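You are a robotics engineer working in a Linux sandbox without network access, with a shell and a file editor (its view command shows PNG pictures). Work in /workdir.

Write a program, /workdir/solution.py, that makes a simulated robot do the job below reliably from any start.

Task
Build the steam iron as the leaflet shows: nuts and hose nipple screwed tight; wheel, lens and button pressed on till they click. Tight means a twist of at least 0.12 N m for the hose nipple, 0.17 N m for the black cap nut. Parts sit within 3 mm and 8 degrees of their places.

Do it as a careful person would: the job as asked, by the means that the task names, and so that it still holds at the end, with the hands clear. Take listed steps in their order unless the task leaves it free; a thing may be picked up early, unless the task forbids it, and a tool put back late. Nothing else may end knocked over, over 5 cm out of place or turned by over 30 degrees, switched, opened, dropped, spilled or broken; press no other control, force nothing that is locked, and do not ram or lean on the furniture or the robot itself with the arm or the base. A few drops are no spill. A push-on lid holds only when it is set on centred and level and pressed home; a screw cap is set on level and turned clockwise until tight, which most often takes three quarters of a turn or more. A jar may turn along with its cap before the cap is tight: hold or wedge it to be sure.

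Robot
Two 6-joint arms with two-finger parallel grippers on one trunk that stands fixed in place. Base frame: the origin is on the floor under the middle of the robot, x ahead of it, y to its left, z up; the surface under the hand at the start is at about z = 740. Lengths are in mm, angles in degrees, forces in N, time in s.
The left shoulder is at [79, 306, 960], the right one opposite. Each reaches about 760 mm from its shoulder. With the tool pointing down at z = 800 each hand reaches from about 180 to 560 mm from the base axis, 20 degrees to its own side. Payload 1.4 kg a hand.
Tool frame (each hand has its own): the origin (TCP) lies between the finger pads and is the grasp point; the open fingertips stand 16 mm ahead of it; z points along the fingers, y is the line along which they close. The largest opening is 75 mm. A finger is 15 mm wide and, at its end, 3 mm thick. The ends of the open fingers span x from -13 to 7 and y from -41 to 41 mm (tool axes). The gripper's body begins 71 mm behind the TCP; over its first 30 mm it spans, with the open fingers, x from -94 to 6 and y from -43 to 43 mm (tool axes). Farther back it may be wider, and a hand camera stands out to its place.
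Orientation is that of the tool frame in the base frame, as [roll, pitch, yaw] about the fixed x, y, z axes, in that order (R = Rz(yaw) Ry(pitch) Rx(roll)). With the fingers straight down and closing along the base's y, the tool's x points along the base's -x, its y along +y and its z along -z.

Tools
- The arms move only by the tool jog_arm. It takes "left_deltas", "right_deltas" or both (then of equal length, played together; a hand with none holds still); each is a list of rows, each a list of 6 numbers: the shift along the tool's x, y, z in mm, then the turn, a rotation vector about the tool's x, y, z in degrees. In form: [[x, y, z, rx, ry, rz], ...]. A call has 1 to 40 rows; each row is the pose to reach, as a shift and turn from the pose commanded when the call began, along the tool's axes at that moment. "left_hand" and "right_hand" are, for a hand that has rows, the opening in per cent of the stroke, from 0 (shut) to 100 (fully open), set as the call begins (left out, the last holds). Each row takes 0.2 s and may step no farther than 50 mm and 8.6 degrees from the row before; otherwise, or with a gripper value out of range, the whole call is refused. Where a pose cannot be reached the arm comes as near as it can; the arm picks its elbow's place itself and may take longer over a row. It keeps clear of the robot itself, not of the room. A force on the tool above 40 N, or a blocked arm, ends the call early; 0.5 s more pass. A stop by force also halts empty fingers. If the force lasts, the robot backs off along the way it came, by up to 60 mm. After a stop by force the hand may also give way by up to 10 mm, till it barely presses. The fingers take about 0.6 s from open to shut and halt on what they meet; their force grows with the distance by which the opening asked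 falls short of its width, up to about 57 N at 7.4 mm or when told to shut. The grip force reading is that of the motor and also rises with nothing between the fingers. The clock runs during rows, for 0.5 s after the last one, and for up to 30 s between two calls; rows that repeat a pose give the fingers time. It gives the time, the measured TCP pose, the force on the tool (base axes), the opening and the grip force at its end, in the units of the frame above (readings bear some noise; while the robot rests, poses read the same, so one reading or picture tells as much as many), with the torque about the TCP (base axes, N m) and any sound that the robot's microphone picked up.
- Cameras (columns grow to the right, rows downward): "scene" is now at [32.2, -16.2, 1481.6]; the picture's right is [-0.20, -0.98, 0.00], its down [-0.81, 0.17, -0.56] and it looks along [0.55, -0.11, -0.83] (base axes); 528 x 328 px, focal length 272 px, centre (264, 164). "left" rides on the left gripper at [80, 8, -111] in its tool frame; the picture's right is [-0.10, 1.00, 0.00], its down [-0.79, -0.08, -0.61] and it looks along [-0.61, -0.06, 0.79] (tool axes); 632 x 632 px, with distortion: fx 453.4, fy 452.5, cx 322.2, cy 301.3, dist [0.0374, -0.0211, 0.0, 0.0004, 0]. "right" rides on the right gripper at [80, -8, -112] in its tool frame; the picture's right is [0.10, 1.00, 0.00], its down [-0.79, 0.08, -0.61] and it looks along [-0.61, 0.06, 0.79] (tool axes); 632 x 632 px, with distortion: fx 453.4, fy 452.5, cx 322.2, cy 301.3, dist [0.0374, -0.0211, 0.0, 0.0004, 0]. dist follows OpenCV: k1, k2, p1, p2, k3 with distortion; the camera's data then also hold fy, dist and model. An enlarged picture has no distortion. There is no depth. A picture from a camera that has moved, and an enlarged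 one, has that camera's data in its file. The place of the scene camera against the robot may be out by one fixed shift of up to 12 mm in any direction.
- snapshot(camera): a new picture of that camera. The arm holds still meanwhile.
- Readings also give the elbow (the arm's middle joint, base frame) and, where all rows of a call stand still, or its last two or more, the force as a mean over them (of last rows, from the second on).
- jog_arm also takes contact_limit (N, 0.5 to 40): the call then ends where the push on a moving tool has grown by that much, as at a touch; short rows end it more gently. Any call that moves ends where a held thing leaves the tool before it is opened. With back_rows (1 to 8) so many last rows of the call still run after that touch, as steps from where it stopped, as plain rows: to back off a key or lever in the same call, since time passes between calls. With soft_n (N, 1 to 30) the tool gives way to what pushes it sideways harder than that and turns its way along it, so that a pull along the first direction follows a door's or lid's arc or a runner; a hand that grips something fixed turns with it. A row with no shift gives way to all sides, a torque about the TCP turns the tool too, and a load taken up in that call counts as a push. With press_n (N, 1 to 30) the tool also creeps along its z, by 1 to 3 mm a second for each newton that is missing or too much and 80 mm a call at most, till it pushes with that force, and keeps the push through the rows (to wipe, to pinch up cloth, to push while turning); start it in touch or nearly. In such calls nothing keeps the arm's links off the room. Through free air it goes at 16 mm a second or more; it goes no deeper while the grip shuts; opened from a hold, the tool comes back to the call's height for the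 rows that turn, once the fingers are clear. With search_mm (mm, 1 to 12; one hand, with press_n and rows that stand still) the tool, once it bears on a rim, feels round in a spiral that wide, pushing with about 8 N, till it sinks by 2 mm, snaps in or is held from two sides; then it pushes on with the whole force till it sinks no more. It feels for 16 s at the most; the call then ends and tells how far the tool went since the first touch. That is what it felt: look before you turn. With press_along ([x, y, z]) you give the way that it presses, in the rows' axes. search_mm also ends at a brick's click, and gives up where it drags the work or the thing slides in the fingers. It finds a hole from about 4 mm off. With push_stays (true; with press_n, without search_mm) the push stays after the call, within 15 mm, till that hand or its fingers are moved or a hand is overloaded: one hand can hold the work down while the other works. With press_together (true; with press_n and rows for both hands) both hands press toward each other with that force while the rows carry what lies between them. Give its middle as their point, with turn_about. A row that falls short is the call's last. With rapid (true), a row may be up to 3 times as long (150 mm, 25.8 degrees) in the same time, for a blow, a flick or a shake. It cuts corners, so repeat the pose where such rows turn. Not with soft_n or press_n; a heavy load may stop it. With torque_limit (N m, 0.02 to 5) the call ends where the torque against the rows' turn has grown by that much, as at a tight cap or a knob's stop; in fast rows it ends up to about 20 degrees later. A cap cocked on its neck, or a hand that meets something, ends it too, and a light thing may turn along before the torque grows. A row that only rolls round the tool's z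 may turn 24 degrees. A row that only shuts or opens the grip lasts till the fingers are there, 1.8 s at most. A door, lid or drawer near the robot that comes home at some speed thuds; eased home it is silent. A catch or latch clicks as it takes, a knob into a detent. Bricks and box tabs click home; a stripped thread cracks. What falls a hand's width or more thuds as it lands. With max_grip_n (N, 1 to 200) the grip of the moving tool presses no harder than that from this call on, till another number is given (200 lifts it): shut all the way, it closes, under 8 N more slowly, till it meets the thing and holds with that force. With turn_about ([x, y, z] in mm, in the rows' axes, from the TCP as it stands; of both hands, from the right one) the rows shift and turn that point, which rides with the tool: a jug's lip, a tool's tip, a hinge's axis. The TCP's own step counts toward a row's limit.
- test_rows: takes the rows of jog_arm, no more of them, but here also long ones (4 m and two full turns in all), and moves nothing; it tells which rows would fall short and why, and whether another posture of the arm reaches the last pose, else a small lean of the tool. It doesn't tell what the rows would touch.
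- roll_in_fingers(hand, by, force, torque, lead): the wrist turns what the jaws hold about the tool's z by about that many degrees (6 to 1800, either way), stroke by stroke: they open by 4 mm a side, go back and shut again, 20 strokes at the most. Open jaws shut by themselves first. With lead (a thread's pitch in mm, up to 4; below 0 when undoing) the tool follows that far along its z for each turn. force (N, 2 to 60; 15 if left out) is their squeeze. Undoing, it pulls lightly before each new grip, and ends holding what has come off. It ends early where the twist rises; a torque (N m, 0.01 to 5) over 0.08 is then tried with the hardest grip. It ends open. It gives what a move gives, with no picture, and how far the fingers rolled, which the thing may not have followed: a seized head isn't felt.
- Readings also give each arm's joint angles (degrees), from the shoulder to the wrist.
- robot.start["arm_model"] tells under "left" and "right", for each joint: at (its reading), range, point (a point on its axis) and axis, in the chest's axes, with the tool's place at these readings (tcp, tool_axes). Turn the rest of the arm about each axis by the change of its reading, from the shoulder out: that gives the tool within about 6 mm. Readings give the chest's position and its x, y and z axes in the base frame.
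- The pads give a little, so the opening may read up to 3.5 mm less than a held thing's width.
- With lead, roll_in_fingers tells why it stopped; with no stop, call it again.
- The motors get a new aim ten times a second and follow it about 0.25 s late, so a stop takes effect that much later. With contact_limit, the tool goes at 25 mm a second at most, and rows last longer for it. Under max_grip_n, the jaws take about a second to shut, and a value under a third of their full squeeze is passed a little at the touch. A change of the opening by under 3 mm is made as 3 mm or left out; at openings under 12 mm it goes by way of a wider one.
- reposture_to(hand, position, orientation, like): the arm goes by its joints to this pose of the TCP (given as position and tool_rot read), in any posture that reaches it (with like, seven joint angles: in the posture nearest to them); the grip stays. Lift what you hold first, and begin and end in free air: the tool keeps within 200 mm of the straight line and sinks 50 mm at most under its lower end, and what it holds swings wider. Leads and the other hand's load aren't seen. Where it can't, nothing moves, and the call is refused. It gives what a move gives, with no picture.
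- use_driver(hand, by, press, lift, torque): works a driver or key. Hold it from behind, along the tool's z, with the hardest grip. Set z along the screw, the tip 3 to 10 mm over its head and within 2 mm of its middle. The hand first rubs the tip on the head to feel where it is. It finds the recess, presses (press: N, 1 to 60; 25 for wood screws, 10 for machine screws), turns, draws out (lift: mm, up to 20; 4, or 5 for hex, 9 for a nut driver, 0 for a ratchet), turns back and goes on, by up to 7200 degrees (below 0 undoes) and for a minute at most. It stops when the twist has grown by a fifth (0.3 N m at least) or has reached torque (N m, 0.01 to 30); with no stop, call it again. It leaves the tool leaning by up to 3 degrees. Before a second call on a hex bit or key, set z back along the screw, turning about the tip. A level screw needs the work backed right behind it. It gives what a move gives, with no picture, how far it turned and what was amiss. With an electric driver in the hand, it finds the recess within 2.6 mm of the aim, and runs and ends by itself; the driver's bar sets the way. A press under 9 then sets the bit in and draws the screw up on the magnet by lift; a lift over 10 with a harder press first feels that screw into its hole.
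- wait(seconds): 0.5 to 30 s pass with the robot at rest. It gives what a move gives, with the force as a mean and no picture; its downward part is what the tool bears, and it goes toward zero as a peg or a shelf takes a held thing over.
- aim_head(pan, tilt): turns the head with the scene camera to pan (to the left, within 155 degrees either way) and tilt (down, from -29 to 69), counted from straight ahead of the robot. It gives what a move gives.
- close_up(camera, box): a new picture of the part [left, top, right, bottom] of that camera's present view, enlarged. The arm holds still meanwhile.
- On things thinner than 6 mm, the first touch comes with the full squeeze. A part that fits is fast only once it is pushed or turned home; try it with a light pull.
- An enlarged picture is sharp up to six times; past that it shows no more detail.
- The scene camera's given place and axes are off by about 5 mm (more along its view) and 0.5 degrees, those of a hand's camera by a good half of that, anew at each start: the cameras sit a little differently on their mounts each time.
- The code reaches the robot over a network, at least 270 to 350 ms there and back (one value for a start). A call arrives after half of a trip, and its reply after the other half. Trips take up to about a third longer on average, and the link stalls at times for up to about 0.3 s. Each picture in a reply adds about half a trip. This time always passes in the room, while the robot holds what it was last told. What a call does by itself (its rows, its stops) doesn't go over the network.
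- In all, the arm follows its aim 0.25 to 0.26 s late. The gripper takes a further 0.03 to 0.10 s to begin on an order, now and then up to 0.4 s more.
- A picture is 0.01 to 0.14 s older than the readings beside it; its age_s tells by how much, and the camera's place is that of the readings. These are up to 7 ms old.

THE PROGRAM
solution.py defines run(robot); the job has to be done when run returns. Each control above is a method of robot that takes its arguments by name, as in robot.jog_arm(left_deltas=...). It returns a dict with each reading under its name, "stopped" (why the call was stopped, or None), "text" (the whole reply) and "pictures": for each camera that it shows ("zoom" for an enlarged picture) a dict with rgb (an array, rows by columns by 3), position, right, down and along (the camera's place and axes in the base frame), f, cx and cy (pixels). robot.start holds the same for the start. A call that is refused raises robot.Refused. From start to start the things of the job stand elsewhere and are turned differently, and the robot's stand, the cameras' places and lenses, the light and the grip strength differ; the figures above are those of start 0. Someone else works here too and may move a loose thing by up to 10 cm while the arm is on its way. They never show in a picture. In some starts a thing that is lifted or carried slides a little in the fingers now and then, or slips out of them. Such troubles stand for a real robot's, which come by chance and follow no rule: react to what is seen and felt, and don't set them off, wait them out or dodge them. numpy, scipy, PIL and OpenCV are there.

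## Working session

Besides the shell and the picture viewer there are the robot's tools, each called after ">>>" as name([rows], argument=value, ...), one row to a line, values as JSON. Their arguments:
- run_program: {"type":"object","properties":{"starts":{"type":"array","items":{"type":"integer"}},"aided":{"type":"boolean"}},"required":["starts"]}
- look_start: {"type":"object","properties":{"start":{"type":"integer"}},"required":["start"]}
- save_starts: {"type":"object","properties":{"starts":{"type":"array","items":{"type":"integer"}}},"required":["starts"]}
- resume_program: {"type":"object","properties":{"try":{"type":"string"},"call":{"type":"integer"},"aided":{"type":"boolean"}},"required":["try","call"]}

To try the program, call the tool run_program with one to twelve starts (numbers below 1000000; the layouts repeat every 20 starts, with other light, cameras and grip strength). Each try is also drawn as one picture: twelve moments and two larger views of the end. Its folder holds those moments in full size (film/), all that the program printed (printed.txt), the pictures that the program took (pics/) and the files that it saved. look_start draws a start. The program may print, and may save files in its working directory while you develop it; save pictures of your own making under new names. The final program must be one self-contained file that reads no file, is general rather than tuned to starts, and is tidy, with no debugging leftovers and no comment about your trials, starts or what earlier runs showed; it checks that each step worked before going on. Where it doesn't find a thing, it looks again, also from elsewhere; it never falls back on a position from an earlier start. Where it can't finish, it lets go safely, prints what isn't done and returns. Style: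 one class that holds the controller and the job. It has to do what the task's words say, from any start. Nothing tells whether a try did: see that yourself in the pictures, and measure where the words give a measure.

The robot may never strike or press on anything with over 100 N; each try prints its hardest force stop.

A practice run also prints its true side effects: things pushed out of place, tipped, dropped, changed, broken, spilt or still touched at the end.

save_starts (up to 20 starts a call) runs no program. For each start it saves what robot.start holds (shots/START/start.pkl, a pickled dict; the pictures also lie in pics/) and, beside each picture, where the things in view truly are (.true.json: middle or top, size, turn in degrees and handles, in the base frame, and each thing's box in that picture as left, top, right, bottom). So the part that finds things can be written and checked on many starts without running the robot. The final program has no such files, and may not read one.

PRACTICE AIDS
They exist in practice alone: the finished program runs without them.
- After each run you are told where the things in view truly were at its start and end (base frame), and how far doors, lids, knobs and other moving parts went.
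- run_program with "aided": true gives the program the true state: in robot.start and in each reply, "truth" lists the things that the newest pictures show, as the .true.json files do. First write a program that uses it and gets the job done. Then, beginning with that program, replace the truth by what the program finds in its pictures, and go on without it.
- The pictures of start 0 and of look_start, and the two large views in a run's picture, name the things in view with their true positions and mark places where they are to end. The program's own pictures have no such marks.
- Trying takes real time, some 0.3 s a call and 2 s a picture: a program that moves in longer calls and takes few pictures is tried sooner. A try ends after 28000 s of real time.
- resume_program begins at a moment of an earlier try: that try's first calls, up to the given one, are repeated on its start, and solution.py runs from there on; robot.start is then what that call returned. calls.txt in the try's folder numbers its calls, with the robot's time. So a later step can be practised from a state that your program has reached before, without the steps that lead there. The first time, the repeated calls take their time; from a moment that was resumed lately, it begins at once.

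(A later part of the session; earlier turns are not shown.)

View /tmp/a.png

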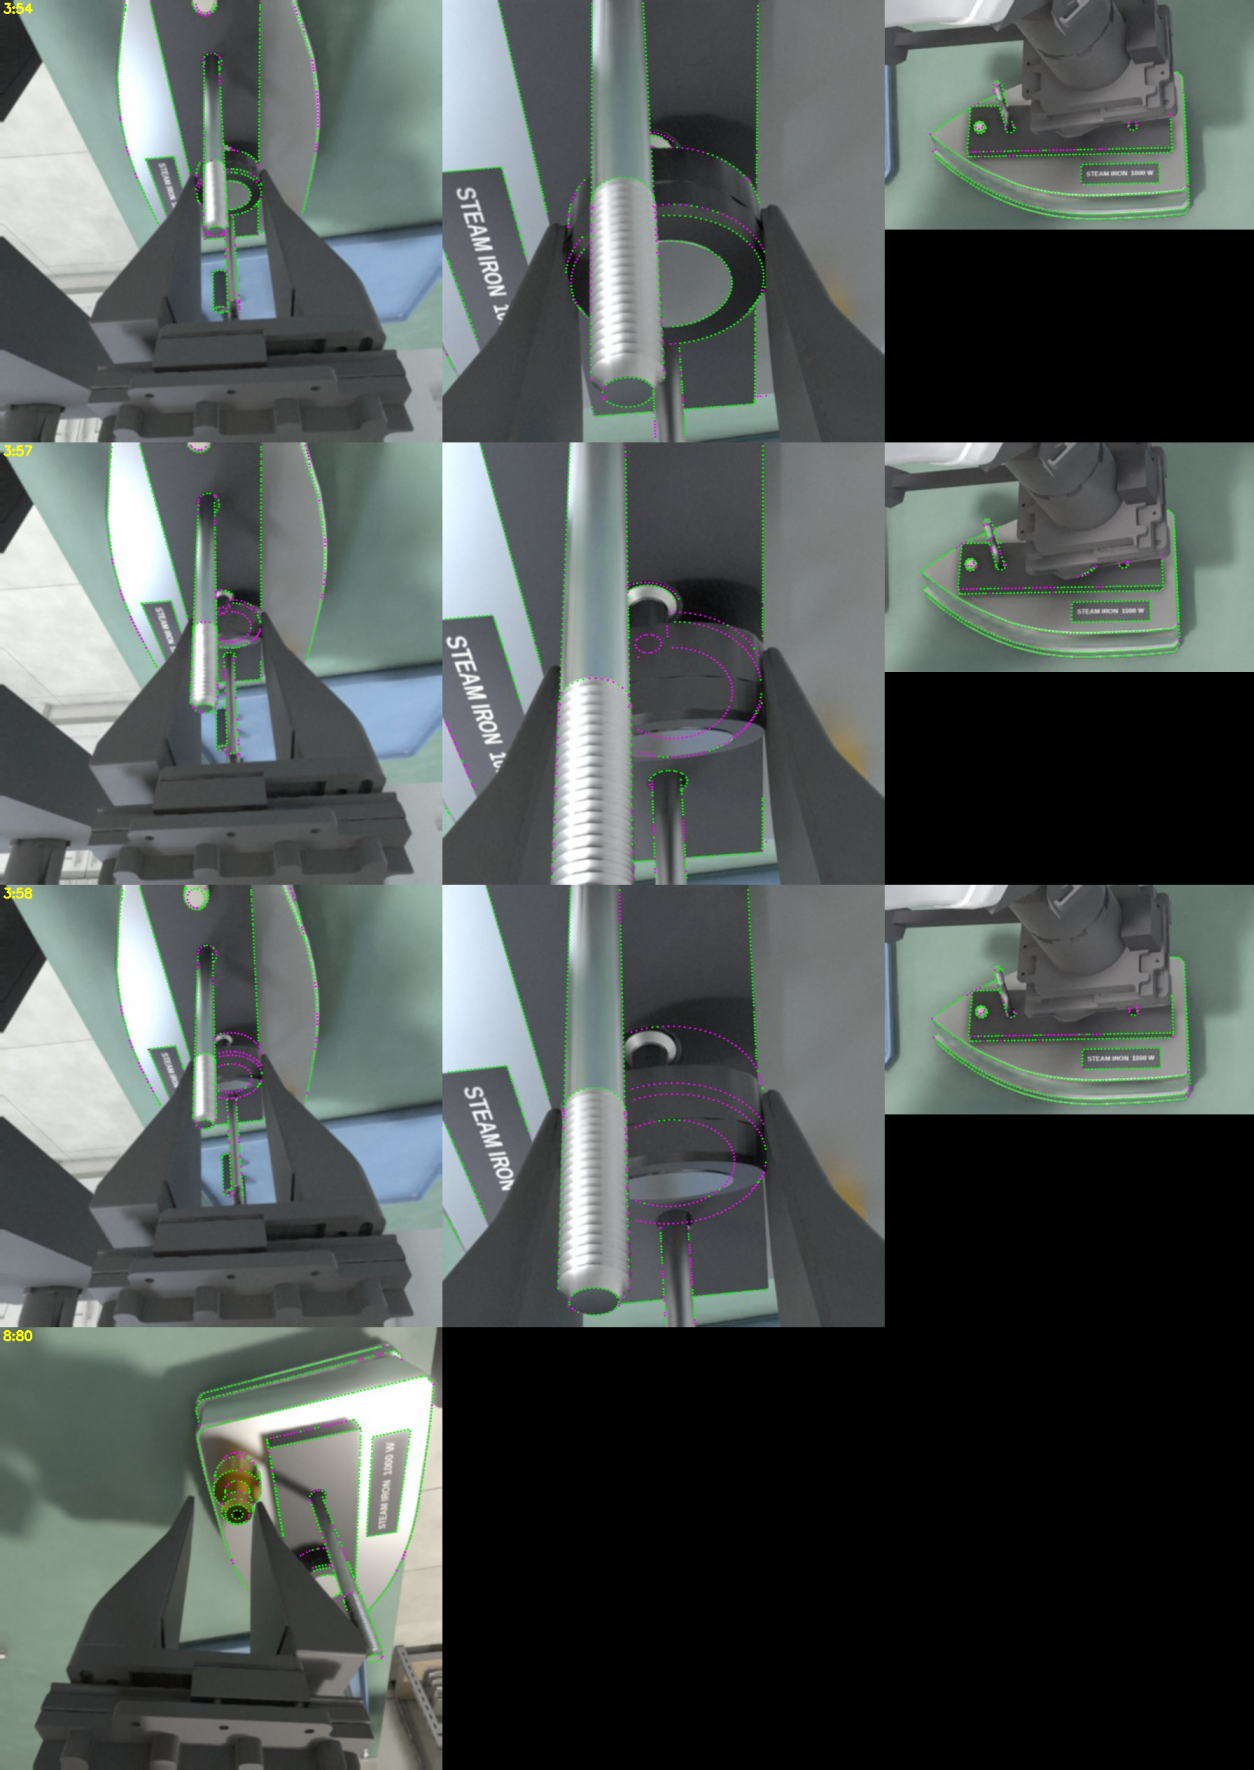

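```bash
cd /workdir && wc -l src/*.py && cat src/h_robot.py | head -520
```

```text
   166 src/a_geom.py
    92 src/b_shapes.py
   260 src/c_vision.py
    28 src/d_gripper.py
    61 src/e_parts.py
   197 src/f_survey.py
   154 src/g_plan.py
   994 src/h_robot.py
   143 src/z_dev.py
  2095 total


# ----------------------------------------------------------------------------- the controller and the job

CLEAR = STUD_TOP + 20
# How far a part that would hide the iron is held to the side while the iron is sought.
ASIDE = {'cover': 95, 'handle': 45}
# Where a part is aimed, from its seat, in one trial after the other.
TRIALS = ((0, 0), (0, 0), (0, 0), (0.8, 0), (-0.4, 0.7), (-0.4, -0.7))
# For each joint: how far it trails its command, how far it hangs off it, and its play against the motor.
FRICTION = np.radians([[0.62, 0], [1.3, -0.22], [0.87, -0.19], [0.84, 0], [0.85, 0], [0.77, 0]])
PLAY = np.radians([0.18, 0.03, 0.03, 0.1, 0.11, 0.07])
# The weight of the heavier parts in N, and how far each joint gives under a N mm.
WEIGHT = {'element': 1.4, 'plate': 1.9, 'cover': 2.7, 'handle': 0.6}
GIVE = 1e-3 / np.array([80, 80, 80, 10, 10, 10])
# The most that friction in the wrist adds to the reading of a twist, in N m.
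WRIST_DRAG = 0.17
# The readings' error: a pose that holds only nearby, offsets of the joints, and a shift of the whole arm.
NEARBY = spread(1.2, 1.2, 1.2, 0.35, 0.35, 0.35)
ERROR = block_diag(NEARBY, np.radians(1.6) ** 2 * np.eye(6), np.diag([100.0, 100.0, 9.0]))


class IronBuilder:
    def __init__(self, robot):
        self.robot, self.reading = robot, robot.start
        self.command = {hand: self.read(hand) for hand in SIDE}
        self.angles = {hand: joints(hand, self.read(hand)) for hand in SIDE}
        self.error, self.error_doubt = {}, {}
        self.doubt_readings()
        self.friction = {hand: FRICTION.copy() for hand in SIDE}
        self.friction_doubt = {hand: np.tile(np.radians(0.18) ** 2 * np.eye(2), (6, 1, 1)) for hand in SIDE}
        self.frames, self.shapes, self.doubts = {}, {}, {}
        self.fixtures, self.edge, self.bare, self.views = [(ROBOT, np.eye(4))], None, None, {}
        self.parked, self.watching, self.unladen, self.hold = set(), set(), {}, None
        self.done, self.snapped, self.let_go_at = 0, False, 0.0

    # ------------------------------------------------------------------------- the arms

    def call(self, tool, **arguments):
        reply = getattr(self.robot, tool)(**arguments)
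        self.snapped |= re.search('heard:.*(snap|click)', reply['text']) is not None
        if 'left_position' in reply:
            self.reading = reply
            for hand in SIDE:
                motors = joints(hand, self.read(hand))
                self.angles[hand] = self.angles[hand].clip(motors - PLAY, motors + PLAY)
        return reply

    def read(self, hand):
        R = Rotation.from_euler('xyz', self.reading[hand + '_tool_rot'], degrees=True)
        return pose(self.reading[hand + '_position'], R.as_matrix())

    def width(self, hand):
        return self.reading[hand + '_gripper_width']

    def doubt_readings(self):
        for hand in SIDE:
            self.error[hand], self.error_doubt[hand] = np.zeros(len(ERROR)), ERROR.copy()

    def tool(self, hand, error=None):
        """Where the tool truly is, as far as the readings' error is known."""
        error = self.error[hand] if error is None else error
        return pose(error[12:]) @ nudged(forward(hand, self.angles[hand] + error[6:12]), error[:6])

    def aim(self, hand, T):
        """What the joints read when the tool is truly at T."""
        error, T = self.error[hand], np.array(T)
        T[..., :3, 3] -= error[:3] + error[12:]
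        T[..., :3, :3] = Rotation.from_rotvec(-error[3:6]).as_matrix() @ T[..., :3, :3]
        return joints(hand, T) - error[6:12]

    def effort(self, hand, T):
        return strain(self.aim(hand, T))

    def sag(self, hand, angles):
        """How far the joints give under what the hand holds."""
        return sum(WEIGHT.get(kind_of(name), 0) * slopes(lambda q: forward(hand, q) @ self.frames[name][1], angles)[2]
                   for name in self.carried(hand)) * GIVE

    def resync(self, hand):
        """Makes the command known again after a call that chose its own end."""
        angles = self.angles[hand] + self.friction[hand][:, 1] + self.sag(hand, self.angles[hand])
        T = forward(hand, angles.clip(JOINT_LOW - 0.05, JOINT_HIGH + 0.05))
        self.command[hand] = self.read(hand)
        with contextlib.suppress(self.robot.Refused):
            self.call('reposture_to', hand=hand, position=T[:3, 3].tolist(),
                      orientation=Rotation.from_matrix(T[:3, :3]).as_euler('xyz', degrees=True).tolist())
            self.command[hand] = T

    def jog(self, hand, poses, opening=None, **options):
        """Commands these poses, a row each, and gives the last reply."""
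        rows, last = [], self.command[hand]
        for T in poses:
            change = gap(last, T)
            rows += [nudged(last, share * change) for share in np.linspace(0, 1, int(span(change) / 48) + 2)[1:]]
            last = T
        if opening is not None:
            options[hand + '_hand'] = float(np.clip(opening / 0.75, 0, 100))
        for first in range(0, len(rows), 40):
            twists = [pose_twist(inverse(self.command[hand]) @ T) for T in rows[first:first + 40]]
            options[hand + '_deltas'] = [np.r_[t[:3], np.degrees(t[3:])].round(3).tolist() for t in twists]
            reply = self.call('jog_arm', **options)
            self.command[hand] = rows[first + len(twists) - 1]
            if 'out of reach' in reply['text']:
                reply = dict(reply, stopped='out of reach')
            if reply['stopped']:
                self.resync(hand)
                break
        self.parked.discard(hand)
        self.watching.discard(hand)
        return reply

    def drive(self, hand, goals, opening=None, learn=True, **options):
        """Takes the joints through their goals, leading each by its friction band."""
        band, hang = self.friction[hand].T
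        start = self.angles[hand]
        reached, sense, commands = start, np.zeros(6), []
        for goal in goals:
            driven = np.abs(goal - reached) > np.where((goal - reached) * sense > 0, 0, np.radians(0.12))
            self.angles[hand] = np.where(driven & ((goal - reached) * sense < 0), reached, self.angles[hand])
            sense = np.where(driven, np.sign(goal - reached), sense)
            reached = np.where(driven, goal, reached)
            commands.append(forward(hand, reached + sense * band + hang + self.sag(hand, reached)))
        reply = self.jog(hand, commands + commands[-1:], opening, **options)
        if learn and not reply['stopped'] and reached[2] > np.radians(42):
            lag = joints(hand, self.command[hand]) - self.angles[hand] - self.sag(hand, reached)
            for k in np.flatnonzero(np.abs(reached - goals[max(len(goals) - 4, 0)] if len(goals) > 3 else reached - start) > np.radians(0.5)):
                sight, doubt = np.array([sense[k], 1.0]), self.friction_doubt[hand][k]
                variance = sight @ doubt @ sight + np.radians(0.2) ** 2
                gain, bound = doubt @ sight / variance, 2 * np.sqrt(variance)
                self.friction[hand][k] += gain * np.clip(lag[k] - sight @ self.friction[hand][k], -bound, bound)
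                doubt += np.diag(np.radians([0.02, 0.04]) ** 2) - np.outer(gain, sight @ doubt)
        return reply

    def follow(self, hand, *legs, speed=42.0, last=1.5, opening=None, **options):
        """Runs along legs of true poses and slows down between them."""
        goals = []
        for leg in legs:
            path = self.aim(hand, leg)
            goals += paced(hand, path.clip(JOINT_LOW - 0.03, JOINT_HIGH + 0.03), speed, last if leg is legs[-1] else 8.0)
        reply = self.drive(hand, goals, opening, **options)
        if reply['stopped']:
            raise RuntimeError('the %s arm was stopped: %s' % (hand, reply['stopped']))
        return reply

    def move(self, hand, goal, **options):
        return self.follow(hand, line(self.tool(hand), goal), **options)

    def miss(self, hand, goal, point, long=False, swinging=False):
        """The weighted error of a point that rides with the tool, and how the joints change it.

        With swinging, it is the error that is left once the shoulder has taken the point to the goal's height.
        """
        J = slopes(lambda angles: forward(hand, angles) @ pose(point), self.angles[hand])
        if swinging:
            J[:2] -= np.outer(J[:2, 1] / J[2, 1], J[2])
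        J *= np.array([1, 1, 0.15 if swinging else 0.45, 20, 20, 48 if long else 4])[:, None]
        return J @ (self.aim(hand, goal) - self.angles[hand]), J

    def settle(self, hand, goal, tolerance, *measure):
        """Corrects what friction left over, with those joints that do it best."""
        for _ in range(5):
            miss, J = self.miss(hand, goal, *measure)
            if np.linalg.norm(miss) < tolerance:
                return
            scatter = (J ** 2).sum(0) * np.radians([0.1, 0.18, 0.25, 0.18, 0.13, 0.14]) ** 2
            ways = []
            for chosen in map(np.array, list(itertools.product((False, True), repeat=6))[1:]):
                step = np.zeros(6)
                step[chosen] = np.linalg.solve(J[:, chosen].T @ J[:, chosen] + 300 * np.eye(chosen.sum()), miss @ J[:, chosen])
                step = (self.angles[hand] + step).clip(JOINT_LOW - 0.03, JOINT_HIGH + 0.03) - self.angles[hand]
                ways.append((((miss - J @ step) ** 2).sum() + 0.6 * scatter[chosen].sum() + 300 * step @ step, step))
            step = min(ways, key=lambda way: way[0])[1]
            run_up = np.sign(step) * np.maximum(np.abs(step), np.radians(0.55))
            shares = (0.6, 0.3, 0) if np.allclose(run_up, step) else (1, 1, 0.6, 0.3, 0)
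            self.drive(hand, [self.angles[hand] + step - share * run_up for share in shares])

    def carried(self, hand):
        return [name for name in self.shapes if self.frames[name][0] == hand]

    def aloft(self, hand, T, height, fits=lambda T: True):
        """T raised to a height, and drawn in as far as it takes for the arm to reach it and for it to fit."""
        T = lifted(T, max(height - T[2, 3], 0))
        inward = pose(-4 * unit((T[:3, 3] - arm_base(hand)) * [1, 1, 0]))
        for _ in range(60):
            if self.aim(hand, T)[2] > JOINT_LOW[2] and fits(T):
                break
            T = inward @ T
        return T

    def route(self, hand, goal):
        """The legs of a way up, over everything, past the leaflet and down to the goal."""
        bulk = np.vstack([gripper_shape(75)['skin']]
                         + [apply(self.frames[name][1], self.shapes[name]['skin']) for name in self.carried(hand)])
        tall = solid_world([body for body in self.fixtures if body[0] is LEAFLET] or [(ROBOT, np.eye(4))])['solids']
        start = self.tool(hand)
        height = TABLE + CLEAR - min((bulk @ T[2, :3]).min() for T in (start, goal))
        up, down = ([self.aloft(hand, T, z) for z in np.linspace(T[2, 3], max(height, T[2, 3]), 20)] for T in (start, goal))
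        over = [self.aloft(hand, forward(hand, q), height, lambda T: distance(tall, apply(T, bulk), 15) >= 15)
                for q in np.linspace(joints(hand, up[-1]), joints(hand, down[-1]), 40)]
        over = up[-1:] + over + down[-1:]
        return [leg for leg in (up, over, down[::-1]) if leg is over or span(gap(leg[0], leg[-1])) > 1]

    def travel(self, hand, goal, opening=None):
        for other in set(SIDE) - self.parked - {hand}:
            self.park(other)
        self.follow(hand, *self.route(hand, goal), opening=opening)
        self.renew_nearby(hand)

    def renew_nearby(self, hand):
        """Drops that part of the readings' error which held only where the hand was."""
        self.error[hand][:6] = self.error_doubt[hand][:6] = self.error_doubt[hand][:, :6] = 0
        self.error_doubt[hand][:6, :6] = NEARBY

    def park(self, hand):
        """Takes an arm out of the other's way and out of the head camera's view."""
        self.follow(hand, *self.route(hand, tool_pose((130, 590 * SIDE[hand], 950), np.radians(70) * SIDE[hand])), last=8.0)
        self.parked.add(hand)

    def rise(self, hand, height):
        T = self.tool(hand)
        self.follow(hand, [self.aloft(hand, T, z) for z in np.linspace(T[2, 3], height, 20)], speed=25.0, last=5.0)

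    def push(self, hand, force, **options):
        """Pushes straight down for a moment."""
        self.call('jog_arm', press_n=force, press_along=(-self.read(hand)[2, :3]).tolist(), **options,
                  **{hand + '_deltas': [[0] * 6] * 10})
        self.resync(hand)

    def set_fingers(self, hand, opening):
        self.jog(hand, [self.command[hand]], opening)

    def relax(self, hand):
        """Stops pushing."""
        self.drive(hand, [self.angles[hand]])

    def open_fingers(self, hand, opening):
        self.friction[hand], self.friction_doubt[hand] = self.unladen.pop(hand, (self.friction[hand], self.friction_doubt[hand]))
        self.relax(hand)
        self.set_fingers(hand, opening)

    # ------------------------------------------------------------------------- the eyes

    def where(self, name):
        return world_pose(self.frames, name)

    def add(self, name, parent, T, doubt):
        self.frames[name], self.shapes[name], self.doubts[name] = (parent, T), SHAPES[kind_of(name)], doubt

    def forget(self, name):
        del self.frames[name], self.shapes[name], self.doubts[name]

    def loose(self):
        return [name for name in self.shapes if self.frames[name][0] is None and name != IRON]

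    def assembly(self):
        return [name for name in self.shapes if IRON in lineage(self.frames, name)]

    def world(self, without=()):
        """Everything that stands on the table, as one shape."""
        return solid_world(self.fixtures + [(shape, self.where(name)) for name, shape in self.shapes.items()
                                            if name not in without and self.frames[name][0] not in SIDE])

    def tray_under(self, point):
        for shape, T in self.fixtures:
            if shape is TRAY and (np.abs(apply(inverse(T), point)[:2]) < (160, 133)).all():
                return T
        return None

    def floor(self, point):
        return TABLE if self.tray_under(point) is None else TRAY_FLOOR

    def find_mount(self, hand):
        """Places a hand's camera on its tool by the fingers that it sees."""
        picture, camera = self.robot.start['pictures'][hand], hand + ' camera'
        frames = {hand: (None, np.eye(4)), camera: (hand, inverse(self.read(hand)) @ camera_pose(picture))}
        view = make_view(picture, camera)
        self.frames.update(fit(frames, {hand: finger_outline(self.width(hand))}, [(view, hand)],
                               {camera: spread(3, 3, 3, 0.3, 0.3, 0.3)}, [(view, [hand])])[0])
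< truncated lines 291-300 >
...e / zoom)
        reply = self.call('close_up', camera=camera, box=np.r_[corner, corner + size / zoom].round(1).tolist())
        return make_view(reply['pictures']['zoom'], view['frame'])

    def in_view(self, view, name):
        uv, local = project(view, self.where(view['frame']), apply(self.where(name), self.shapes[name]['skin']))
        inside = (uv > 0).all(1) & (uv < view['size']).all(1) & (local[:, 2] > 40) & (local[:, 2] < 1000)
        return inside.mean() > 0.1

    def error_slopes(self, hand):
        """How the tool moves, along its own axes, with each part of the readings' error."""
        back = self.tool(hand)[:3, :3].T
        return block_diag(back, back) @ slopes(lambda error: self.tool(hand, error), self.error[hand])

    def leeway(self, name):
        """How far a body may have been pushed, or have slid in the fingers."""
        parent, T = self.frames[name]
        if parent in SIDE:
            return carried_doubt(inverse(T), spread(3, 0.3, 3, 1, 6, 1))
        yaw = 4 * (kind_of(name) in LONG)
        return spread(1, 1, 4, 1, 1, yaw / 4) if parent else spread(6, 6, 0, 0, 0, yaw)

    def drift(self, name):
        """How far a frame may get from where it was seen, by the next look."""
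        if name == 'scene camera':
            return spread(0.6, 0.6, 0.6, 0.05, 0.05, 0.05)
        long, parent = kind_of(name) in LONG, self.frames[name][0]
        if parent is None:
            return spread(0.6, 0.6, 0, 0, 0, 0.3 * long)
        return spread(0.2, 0.2, 0.05, 0.03, 0.03, 0.15 * long) if parent == IRON else spread(0.2, 0.2, 0.2, 0.15, 0.3, 0.15)

    def look(self, hand, wanted, spot=None, zoom=3.0):
        """Fits the hand and all that it sees to new pictures, and tells whether the wanted bodies were found.

        A spot is also seen enlarged: from the hand, from the head, and from the other hand if that is a witness.
        """
        self.frames.update({arm: (None, self.tool(arm)) for arm in SIDE})
        error, doubt, G = self.error[hand], self.error_doubt[hand], self.error_slopes(hand)
        doubt[:6, :6] += NEARBY / 12
        self.snapshot(hand)
        views, arms = [self.views[hand]], [hand]
        if spot is not None:
            arms += self.watching - {hand}
            views += [self.enlarge(arm, spot, zoom) for arm in arms] + [self.enlarge('scene', spot, 6)]
        priors = {arm: self.error_slopes(arm) @ self.error_doubt[arm] @ self.error_slopes(arm).T for arm in arms}
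        shapes = {**self.shapes, **{arm: gripper_shape(round(self.width(arm))) for arm in SIDE}}
        sights = [(view, name) for view in views for name in self.shapes
                  if self.frames[name][0] in (None, IRON, hand) and self.in_view(view, name)]
        searches = []
        for view in views:
            names = sorted((name for seen_in, name in sights if seen_in is view), key=lambda name: -len(shapes[name]['skin']))
            searches += [(view, [name for name in names if self.frames[name][0] != hand])]
            searches += [(view, [name]) for name in names if view is views[0] and self.frames[name][0] != IRON
                         or self.frames[name][0] == hand and kind_of(name) in LONG]
        trusting = [(view, names) for view, names in searches if names != self.carried(hand)]
        moving = {frame for view, name in sights for frame in lineage(self.frames, name) + [view['frame']]}
        results = []
        for shifted, sought in (((), searches), ((), trusting), (wanted, searches))[::1 if self.carried(hand) else 2]:
            free = {name: self.doubts[name] + (self.leeway(name) if name in shifted else 0)
                    for name in sorted(moving & set(self.doubts))}
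            frames, support, doubts = fit(self.frames, shapes, sights, {**priors, **free}, sought)
            shares = [share_found(frames, sights, support, name) for name in wanted]
            self.note(hand, frames, shapes, sights, support, shares)  #dev
            results.append((min(shares) - 0.03 * bool(shifted), frames, doubts))
            if min(shares) > 0.6:
                break
        share, frames, doubts = max(results, key=lambda result: result[0])
        if share > 0.43:
            self.frames, gain = frames, doubt @ G.T @ np.linalg.inv(priors[hand])
            doubt -= gain @ (priors[hand] - doubts[hand]) @ gain.T
            for _ in range(3):
                error += gain @ pose_twist(inverse(self.tool(hand)) @ frames[hand][1])
            self.doubts.update({name: left + self.drift(name) for name, left in doubts.items() if name not in SIDE})
        return share > 0.43

    def find(self, hand, wanted, spot=None, zoom=3.0):
        if not self.look(hand, wanted, spot, zoom):
            raise RuntimeError('the %s is not seen where it was' % ' or the '.join(map(kind_of, wanted)))

    def viewpoints(self, hand, point, distance, tilts):
        """The tool poses that point at a point from a distance, the easiest first."""
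        tools = np.array([tool_pose(point, yaw, tilt) @ pose((0, 0, -distance))
                          for yaw in np.radians(range(0, 360, 10)) for tilt in np.radians(tilts)])
        efforts, world = self.effort(hand, tools) + np.abs(self.aim(hand, tools)[:, 4:]).sum(1) / 4, self.world()
        return [tools[k] for k in np.argsort(efforts)
                if np.isfinite(efforts[k]) and clearance(gripper_shape(75), tools[k], world, 30) >= 30]

    def call_witness(self, hand):
        """Has the other hand watch the iron from the side, while this one works over it."""
        other, = set(SIDE) - {hand}
        centre, gripper = apply(self.where(IRON), (0, 0, STEPS[self.done][2] - 20)), gripper_shape(75)
        busy = solid_world([(gripper, self.tool(hand)), (WORKROOM, self.where(IRON))])
        head_ray = unit((centre - self.where('scene camera')[:3, 3])[:2])

        def cost(T):
            eye = apply(T, self.frames[other + ' camera'][1][:3, 3])
            hidden = blocked(gripper, apply(inverse(self.tool(hand)), eye), apply(inverse(self.tool(hand)), [centre]), 10)
            return self.effort(other, T) + 2 * abs(T[:2, 2] @ head_ray) + 2 * T[2, 2] ** 2 + 5 * hidden[0]

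        tools = [T for distance in (240, 290) for T in self.viewpoints(other, centre, distance, (40, 52))
                 if (T[1, 3] - centre[1]) * SIDE[other] > 100 and clearance(gripper, T, busy, 45) >= 45]
        if tools and other not in self.watching:
            self.log('witness', min(tools, key=cost)[:3, 2:].T, np.degrees(self.aim(other, min(tools, key=cost))))  #dev
            self.follow(other, *self.route(other, min(tools, key=cost)), opening=75)
            self.renew_nearby(other)
            if self.look(other, [IRON], centre, 1.8):
                self.watching.add(other)

    def table_pictures(self):
        """Enlarged head pictures that cover the table within the arms' reach."""
        for hand in sorted(set(SIDE) - self.parked):
            self.park(hand)
        self.call('aim_head', pan=0, tilt=58)
        head, size = camera_pose(self.snapshot('scene')), self.views['scene']['size']
        self.frames['scene camera'], self.doubts['scene camera'] = (None, head), spread(7, 7, 7, 0.5, 0.5, 0.5)
        uv = project(self.views['scene'], head, spots((190, 850), (-680, 680), TRAY_FLOOR))[0]
        low, high, tile = uv.min(0).clip(0), uv.max(0).clip(None, size), size / 4
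        counts = np.ceil((high - low) / (tile - 3)).astype(int)
        corners = itertools.product(*(np.linspace(a, b, n) for a, b, n in zip(low, high - tile, counts)))
        return [self.call('close_up', camera='scene', box=np.r_[corner, corner + tile].round(1).tolist())['pictures']['zoom']
                for corner in corners]

    def survey(self):
        """Finds the table's edge, the trays, the leaflet, the iron and the parts that are still loose."""
        picture, camera = table_map(self.table_pictures())
        view = make_view(picture, 'map')
        colours = colour_maps(view['image'])
        bench = max(blobs(colours['ground'] > 0.5, 9, 0), key=cv2.contourArea)
        free = cv2.fillConvexPoly(np.zeros(view['image'].shape[:2], np.uint8), cv2.convexHull(bench), 1)
        self.edge = near_edge(bench)
        self.fixtures = [(ROBOT, np.eye(4))] + [(TRAY, T) for T in find_trays(colours, camera[:3, 3])]
        paper = (np.maximum(colours['white'], colours['steel']) > 0.5) & (free > 0)
        for outline in sorted((b for b in blobs(paper, 15, 8000) if b[:, 1].min() < 100), key=len)[-1:]:
            self.fixtures.append((LEAFLET, near_edge(outline)))
            cv2.fillPoly(free, [outline], 0)
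        for name in self.loose():
            self.forget(name)
        top = free.copy()
        self.find_iron(view, camera, colours, free)
        for kind in SWATCHES:
            names = ['%s %d' % (kind, k) for k, step in enumerate(STEPS) if step[0] == kind]
            names = [name for name in names if name not in self.shapes]
            z = TRAY_FLOOR + RIB_HEIGHT * (kind == 'washer')
            guesses = likely_poses(view, camera, colours, kind, z, free > 0, len(names) + 2) if names else []
            found = sorted((refined(view, camera, kind, T, score, {}) for score, T in guesses), key=lambda found: -found[0])
            self.log('survey', kind, [(round(float(score), 2), T[:2, 3].round().tolist()) for score, T in found]) if names else 0  #dev
            for name, (score, T) in zip(names, found):
                if score > 0.3:
                    cover_up(free, view, camera, T, SHAPES[kind])
                    self.add_loose(name, T, camera[:3, 3])
        self.bare = cv2.blur(np.where(free, colours['ground'], 1) * top, (15, 15)) > 0.4

    def find_iron(self, view, camera, colours, free):
        """Finds the iron by the large parts that it bears, or near where it stood last."""
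        fitted = {name: self.frames[name][1] for name in self.assembly() if name != IRON}
        marks = {kind_of(name): T for name, T in fitted.items() if kind_of(name) in ('cover', 'handle')} or {IRON: np.eye(4)}
        guesses = [(0.6, self.where(IRON))] if fitted else []
        for kind, place in marks.items():
            found = likely_poses(view, camera, colours, kind, TABLE + place[2, 3], free > 0, 4)
            guesses += [(0.6 if fitted else score, lifted(T, -place[2, 3])) for score, T in found]
        found = [refined(view, camera, IRON, T, score, fitted) for score, T in guesses]
        self.log('survey iron', [(round(float(score), 2), T[:2, 3].round().tolist(), round(np.degrees(yaw_of(T)))) for score, T in found])  #dev
        score, T = max(found, key=lambda found: found[0], default=(0, None))
        if score < 0.25:
            raise RuntimeError('the iron was not found')
        self.add(IRON, None, T, spread(3, 3, 0.1, 0.05, 0.05, 2))
        for name in self.assembly():
            cover_up(free, view, camera, self.where(name), self.shapes[name])

    def add_loose(self, name, T, eye):
        """Takes note of a part that was seen from eye as if it stood in a tray."""
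        tray, on_rib = self.tray_under(T[:3, 3]), kind_of(name) == 'washer'
        if tray is None:
            T, on_rib = pose((T[:3, 3] - eye) * (TABLE - T[2, 3]) / (T[2, 3] - eye[2])) @ T, False
        if on_rib:
            self.fixtures.append((RIB, level(T[:3, 3], yaw_of(tray))))
        self.add(name, None, T, spread(3, 3, 4 if on_rib else 0.1, 0.05, 0.05, 2 * (kind_of(name) in LONG)))

    # ------------------------------------------------------------------------- choosing the way

    def part_for(self, index):
        """The part for a step: the one that is under way, or else the nearest of its kind."""
        kind = STEPS[index][0]
        names = [name for name in self.shapes if kind_of(name) == kind]
        begun = [name for name in names if self.frames[name][0] in SIDE or name in self.assembly()[index + 1:]]
        loose = sorted((name for name in names if self.frames[name][0] is None), key=lambda name: self.where(name)[0, 3])
        if not begun + loose:
            raise RuntimeError('no %s was found' % kind)
        return (begun + loose)[0]

    def takings(self, name):
        """By hand, hold and spin: the cost of gripping a part where it stands."""
        grips, widths, costs, _ = holds(kind_of(name))
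        tools, world, fixtures = self.where(name) @ spins(kind_of(name)) @ grips[:, None], self.world(), self.world(self.shapes)
        efforts = {hand: self.effort(hand, tools) + self.effort(hand, lifted(tools, 12)) for hand in SIDE}
        room = np.full(tools.shape[:2], np.inf)
        for k in zip(*np.nonzero(np.isfinite(np.minimum(*efforts.values())))):
            room[k] = costs[k[0]] + crowding(tools[k], opening_for(widths[k[0]], 5.5), world, TABLE)
            room[k] += crowding(tools[k], widths[k[0]], fixtures, TABLE) if np.isfinite(room[k]) else 0
        return {hand: room + efforts[hand] for hand in SIDE}

    def puttings(self, index, irons):
        """By hand, pose of the iron, hold and spin: the cost of putting a step's part on."""
        tools, costs, _ = seatings(index)
        able = np.isfinite(costs)
        low = irons[:, None] @ tools[able]
        high = lifted(low, CLEAR - STEPS[index][1][2])
        body = (low[..., 0, :] @ np.c_[cuboid((-94, 108), (-40, 40), (-110,)), np.ones(4)].T).min(-1)
        result = {hand: np.full((len(irons), *costs.shape), np.inf) for hand in SIDE}
        for hand in SIDE:
            result[hand][:, able] = np.where(body > 180, costs[able], np.inf) + self.effort(hand, low) + self.effort(hand, high)
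        return result

    def choose_station(self):
        """The place of the iron at which the remaining steps are done with the least strain."""
        now, world = self.where(IRON), self.world(self.assembly())
        places = [self.edge @ level((x, y - self.edge[1, 3], 0), np.radians(yaw))
                  for x in range(55, 240, 20) for y in range(-240, 241, 20) for yaw in range(-180, 180, 15)]
        places = np.array([now] + [T for T in places if apply(inverse(self.edge) @ T, SHAPES[IRON]['skin'])[:, 0].min() > -8
                                   and clearance(SHAPES[IRON], T, world, 15) >= 15])
        total = np.array([0] + [2 + 0.3 * abs(wrap(yaw_of(T) - yaw_of(now))) for T in places[1:]])
        for index in range(self.done, len(STEPS)):
            kind, putting = STEPS[index][0], self.puttings(index, places)
            ways = [8 + (holds(kind)[2] + putting[hand].min(2)).min(1) for hand in SIDE]
            for name in [name for name in self.loose() if kind_of(name) == kind][:1]:
                ways += [(taking.min(1) + putting[hand].min(2)).min(1) for hand, taking in self.takings(name).items()]
            total += np.min(ways, 0).clip(None, 60)
            if kind in TIGHT:
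                total += 20 / (0.3 + np.max([(putting[hand][:, 0] < 4).sum(1) for hand in SIDE], 0))
        self.log('station cost', total[0], total.min())  #dev
        return places[total.argmin()]
```

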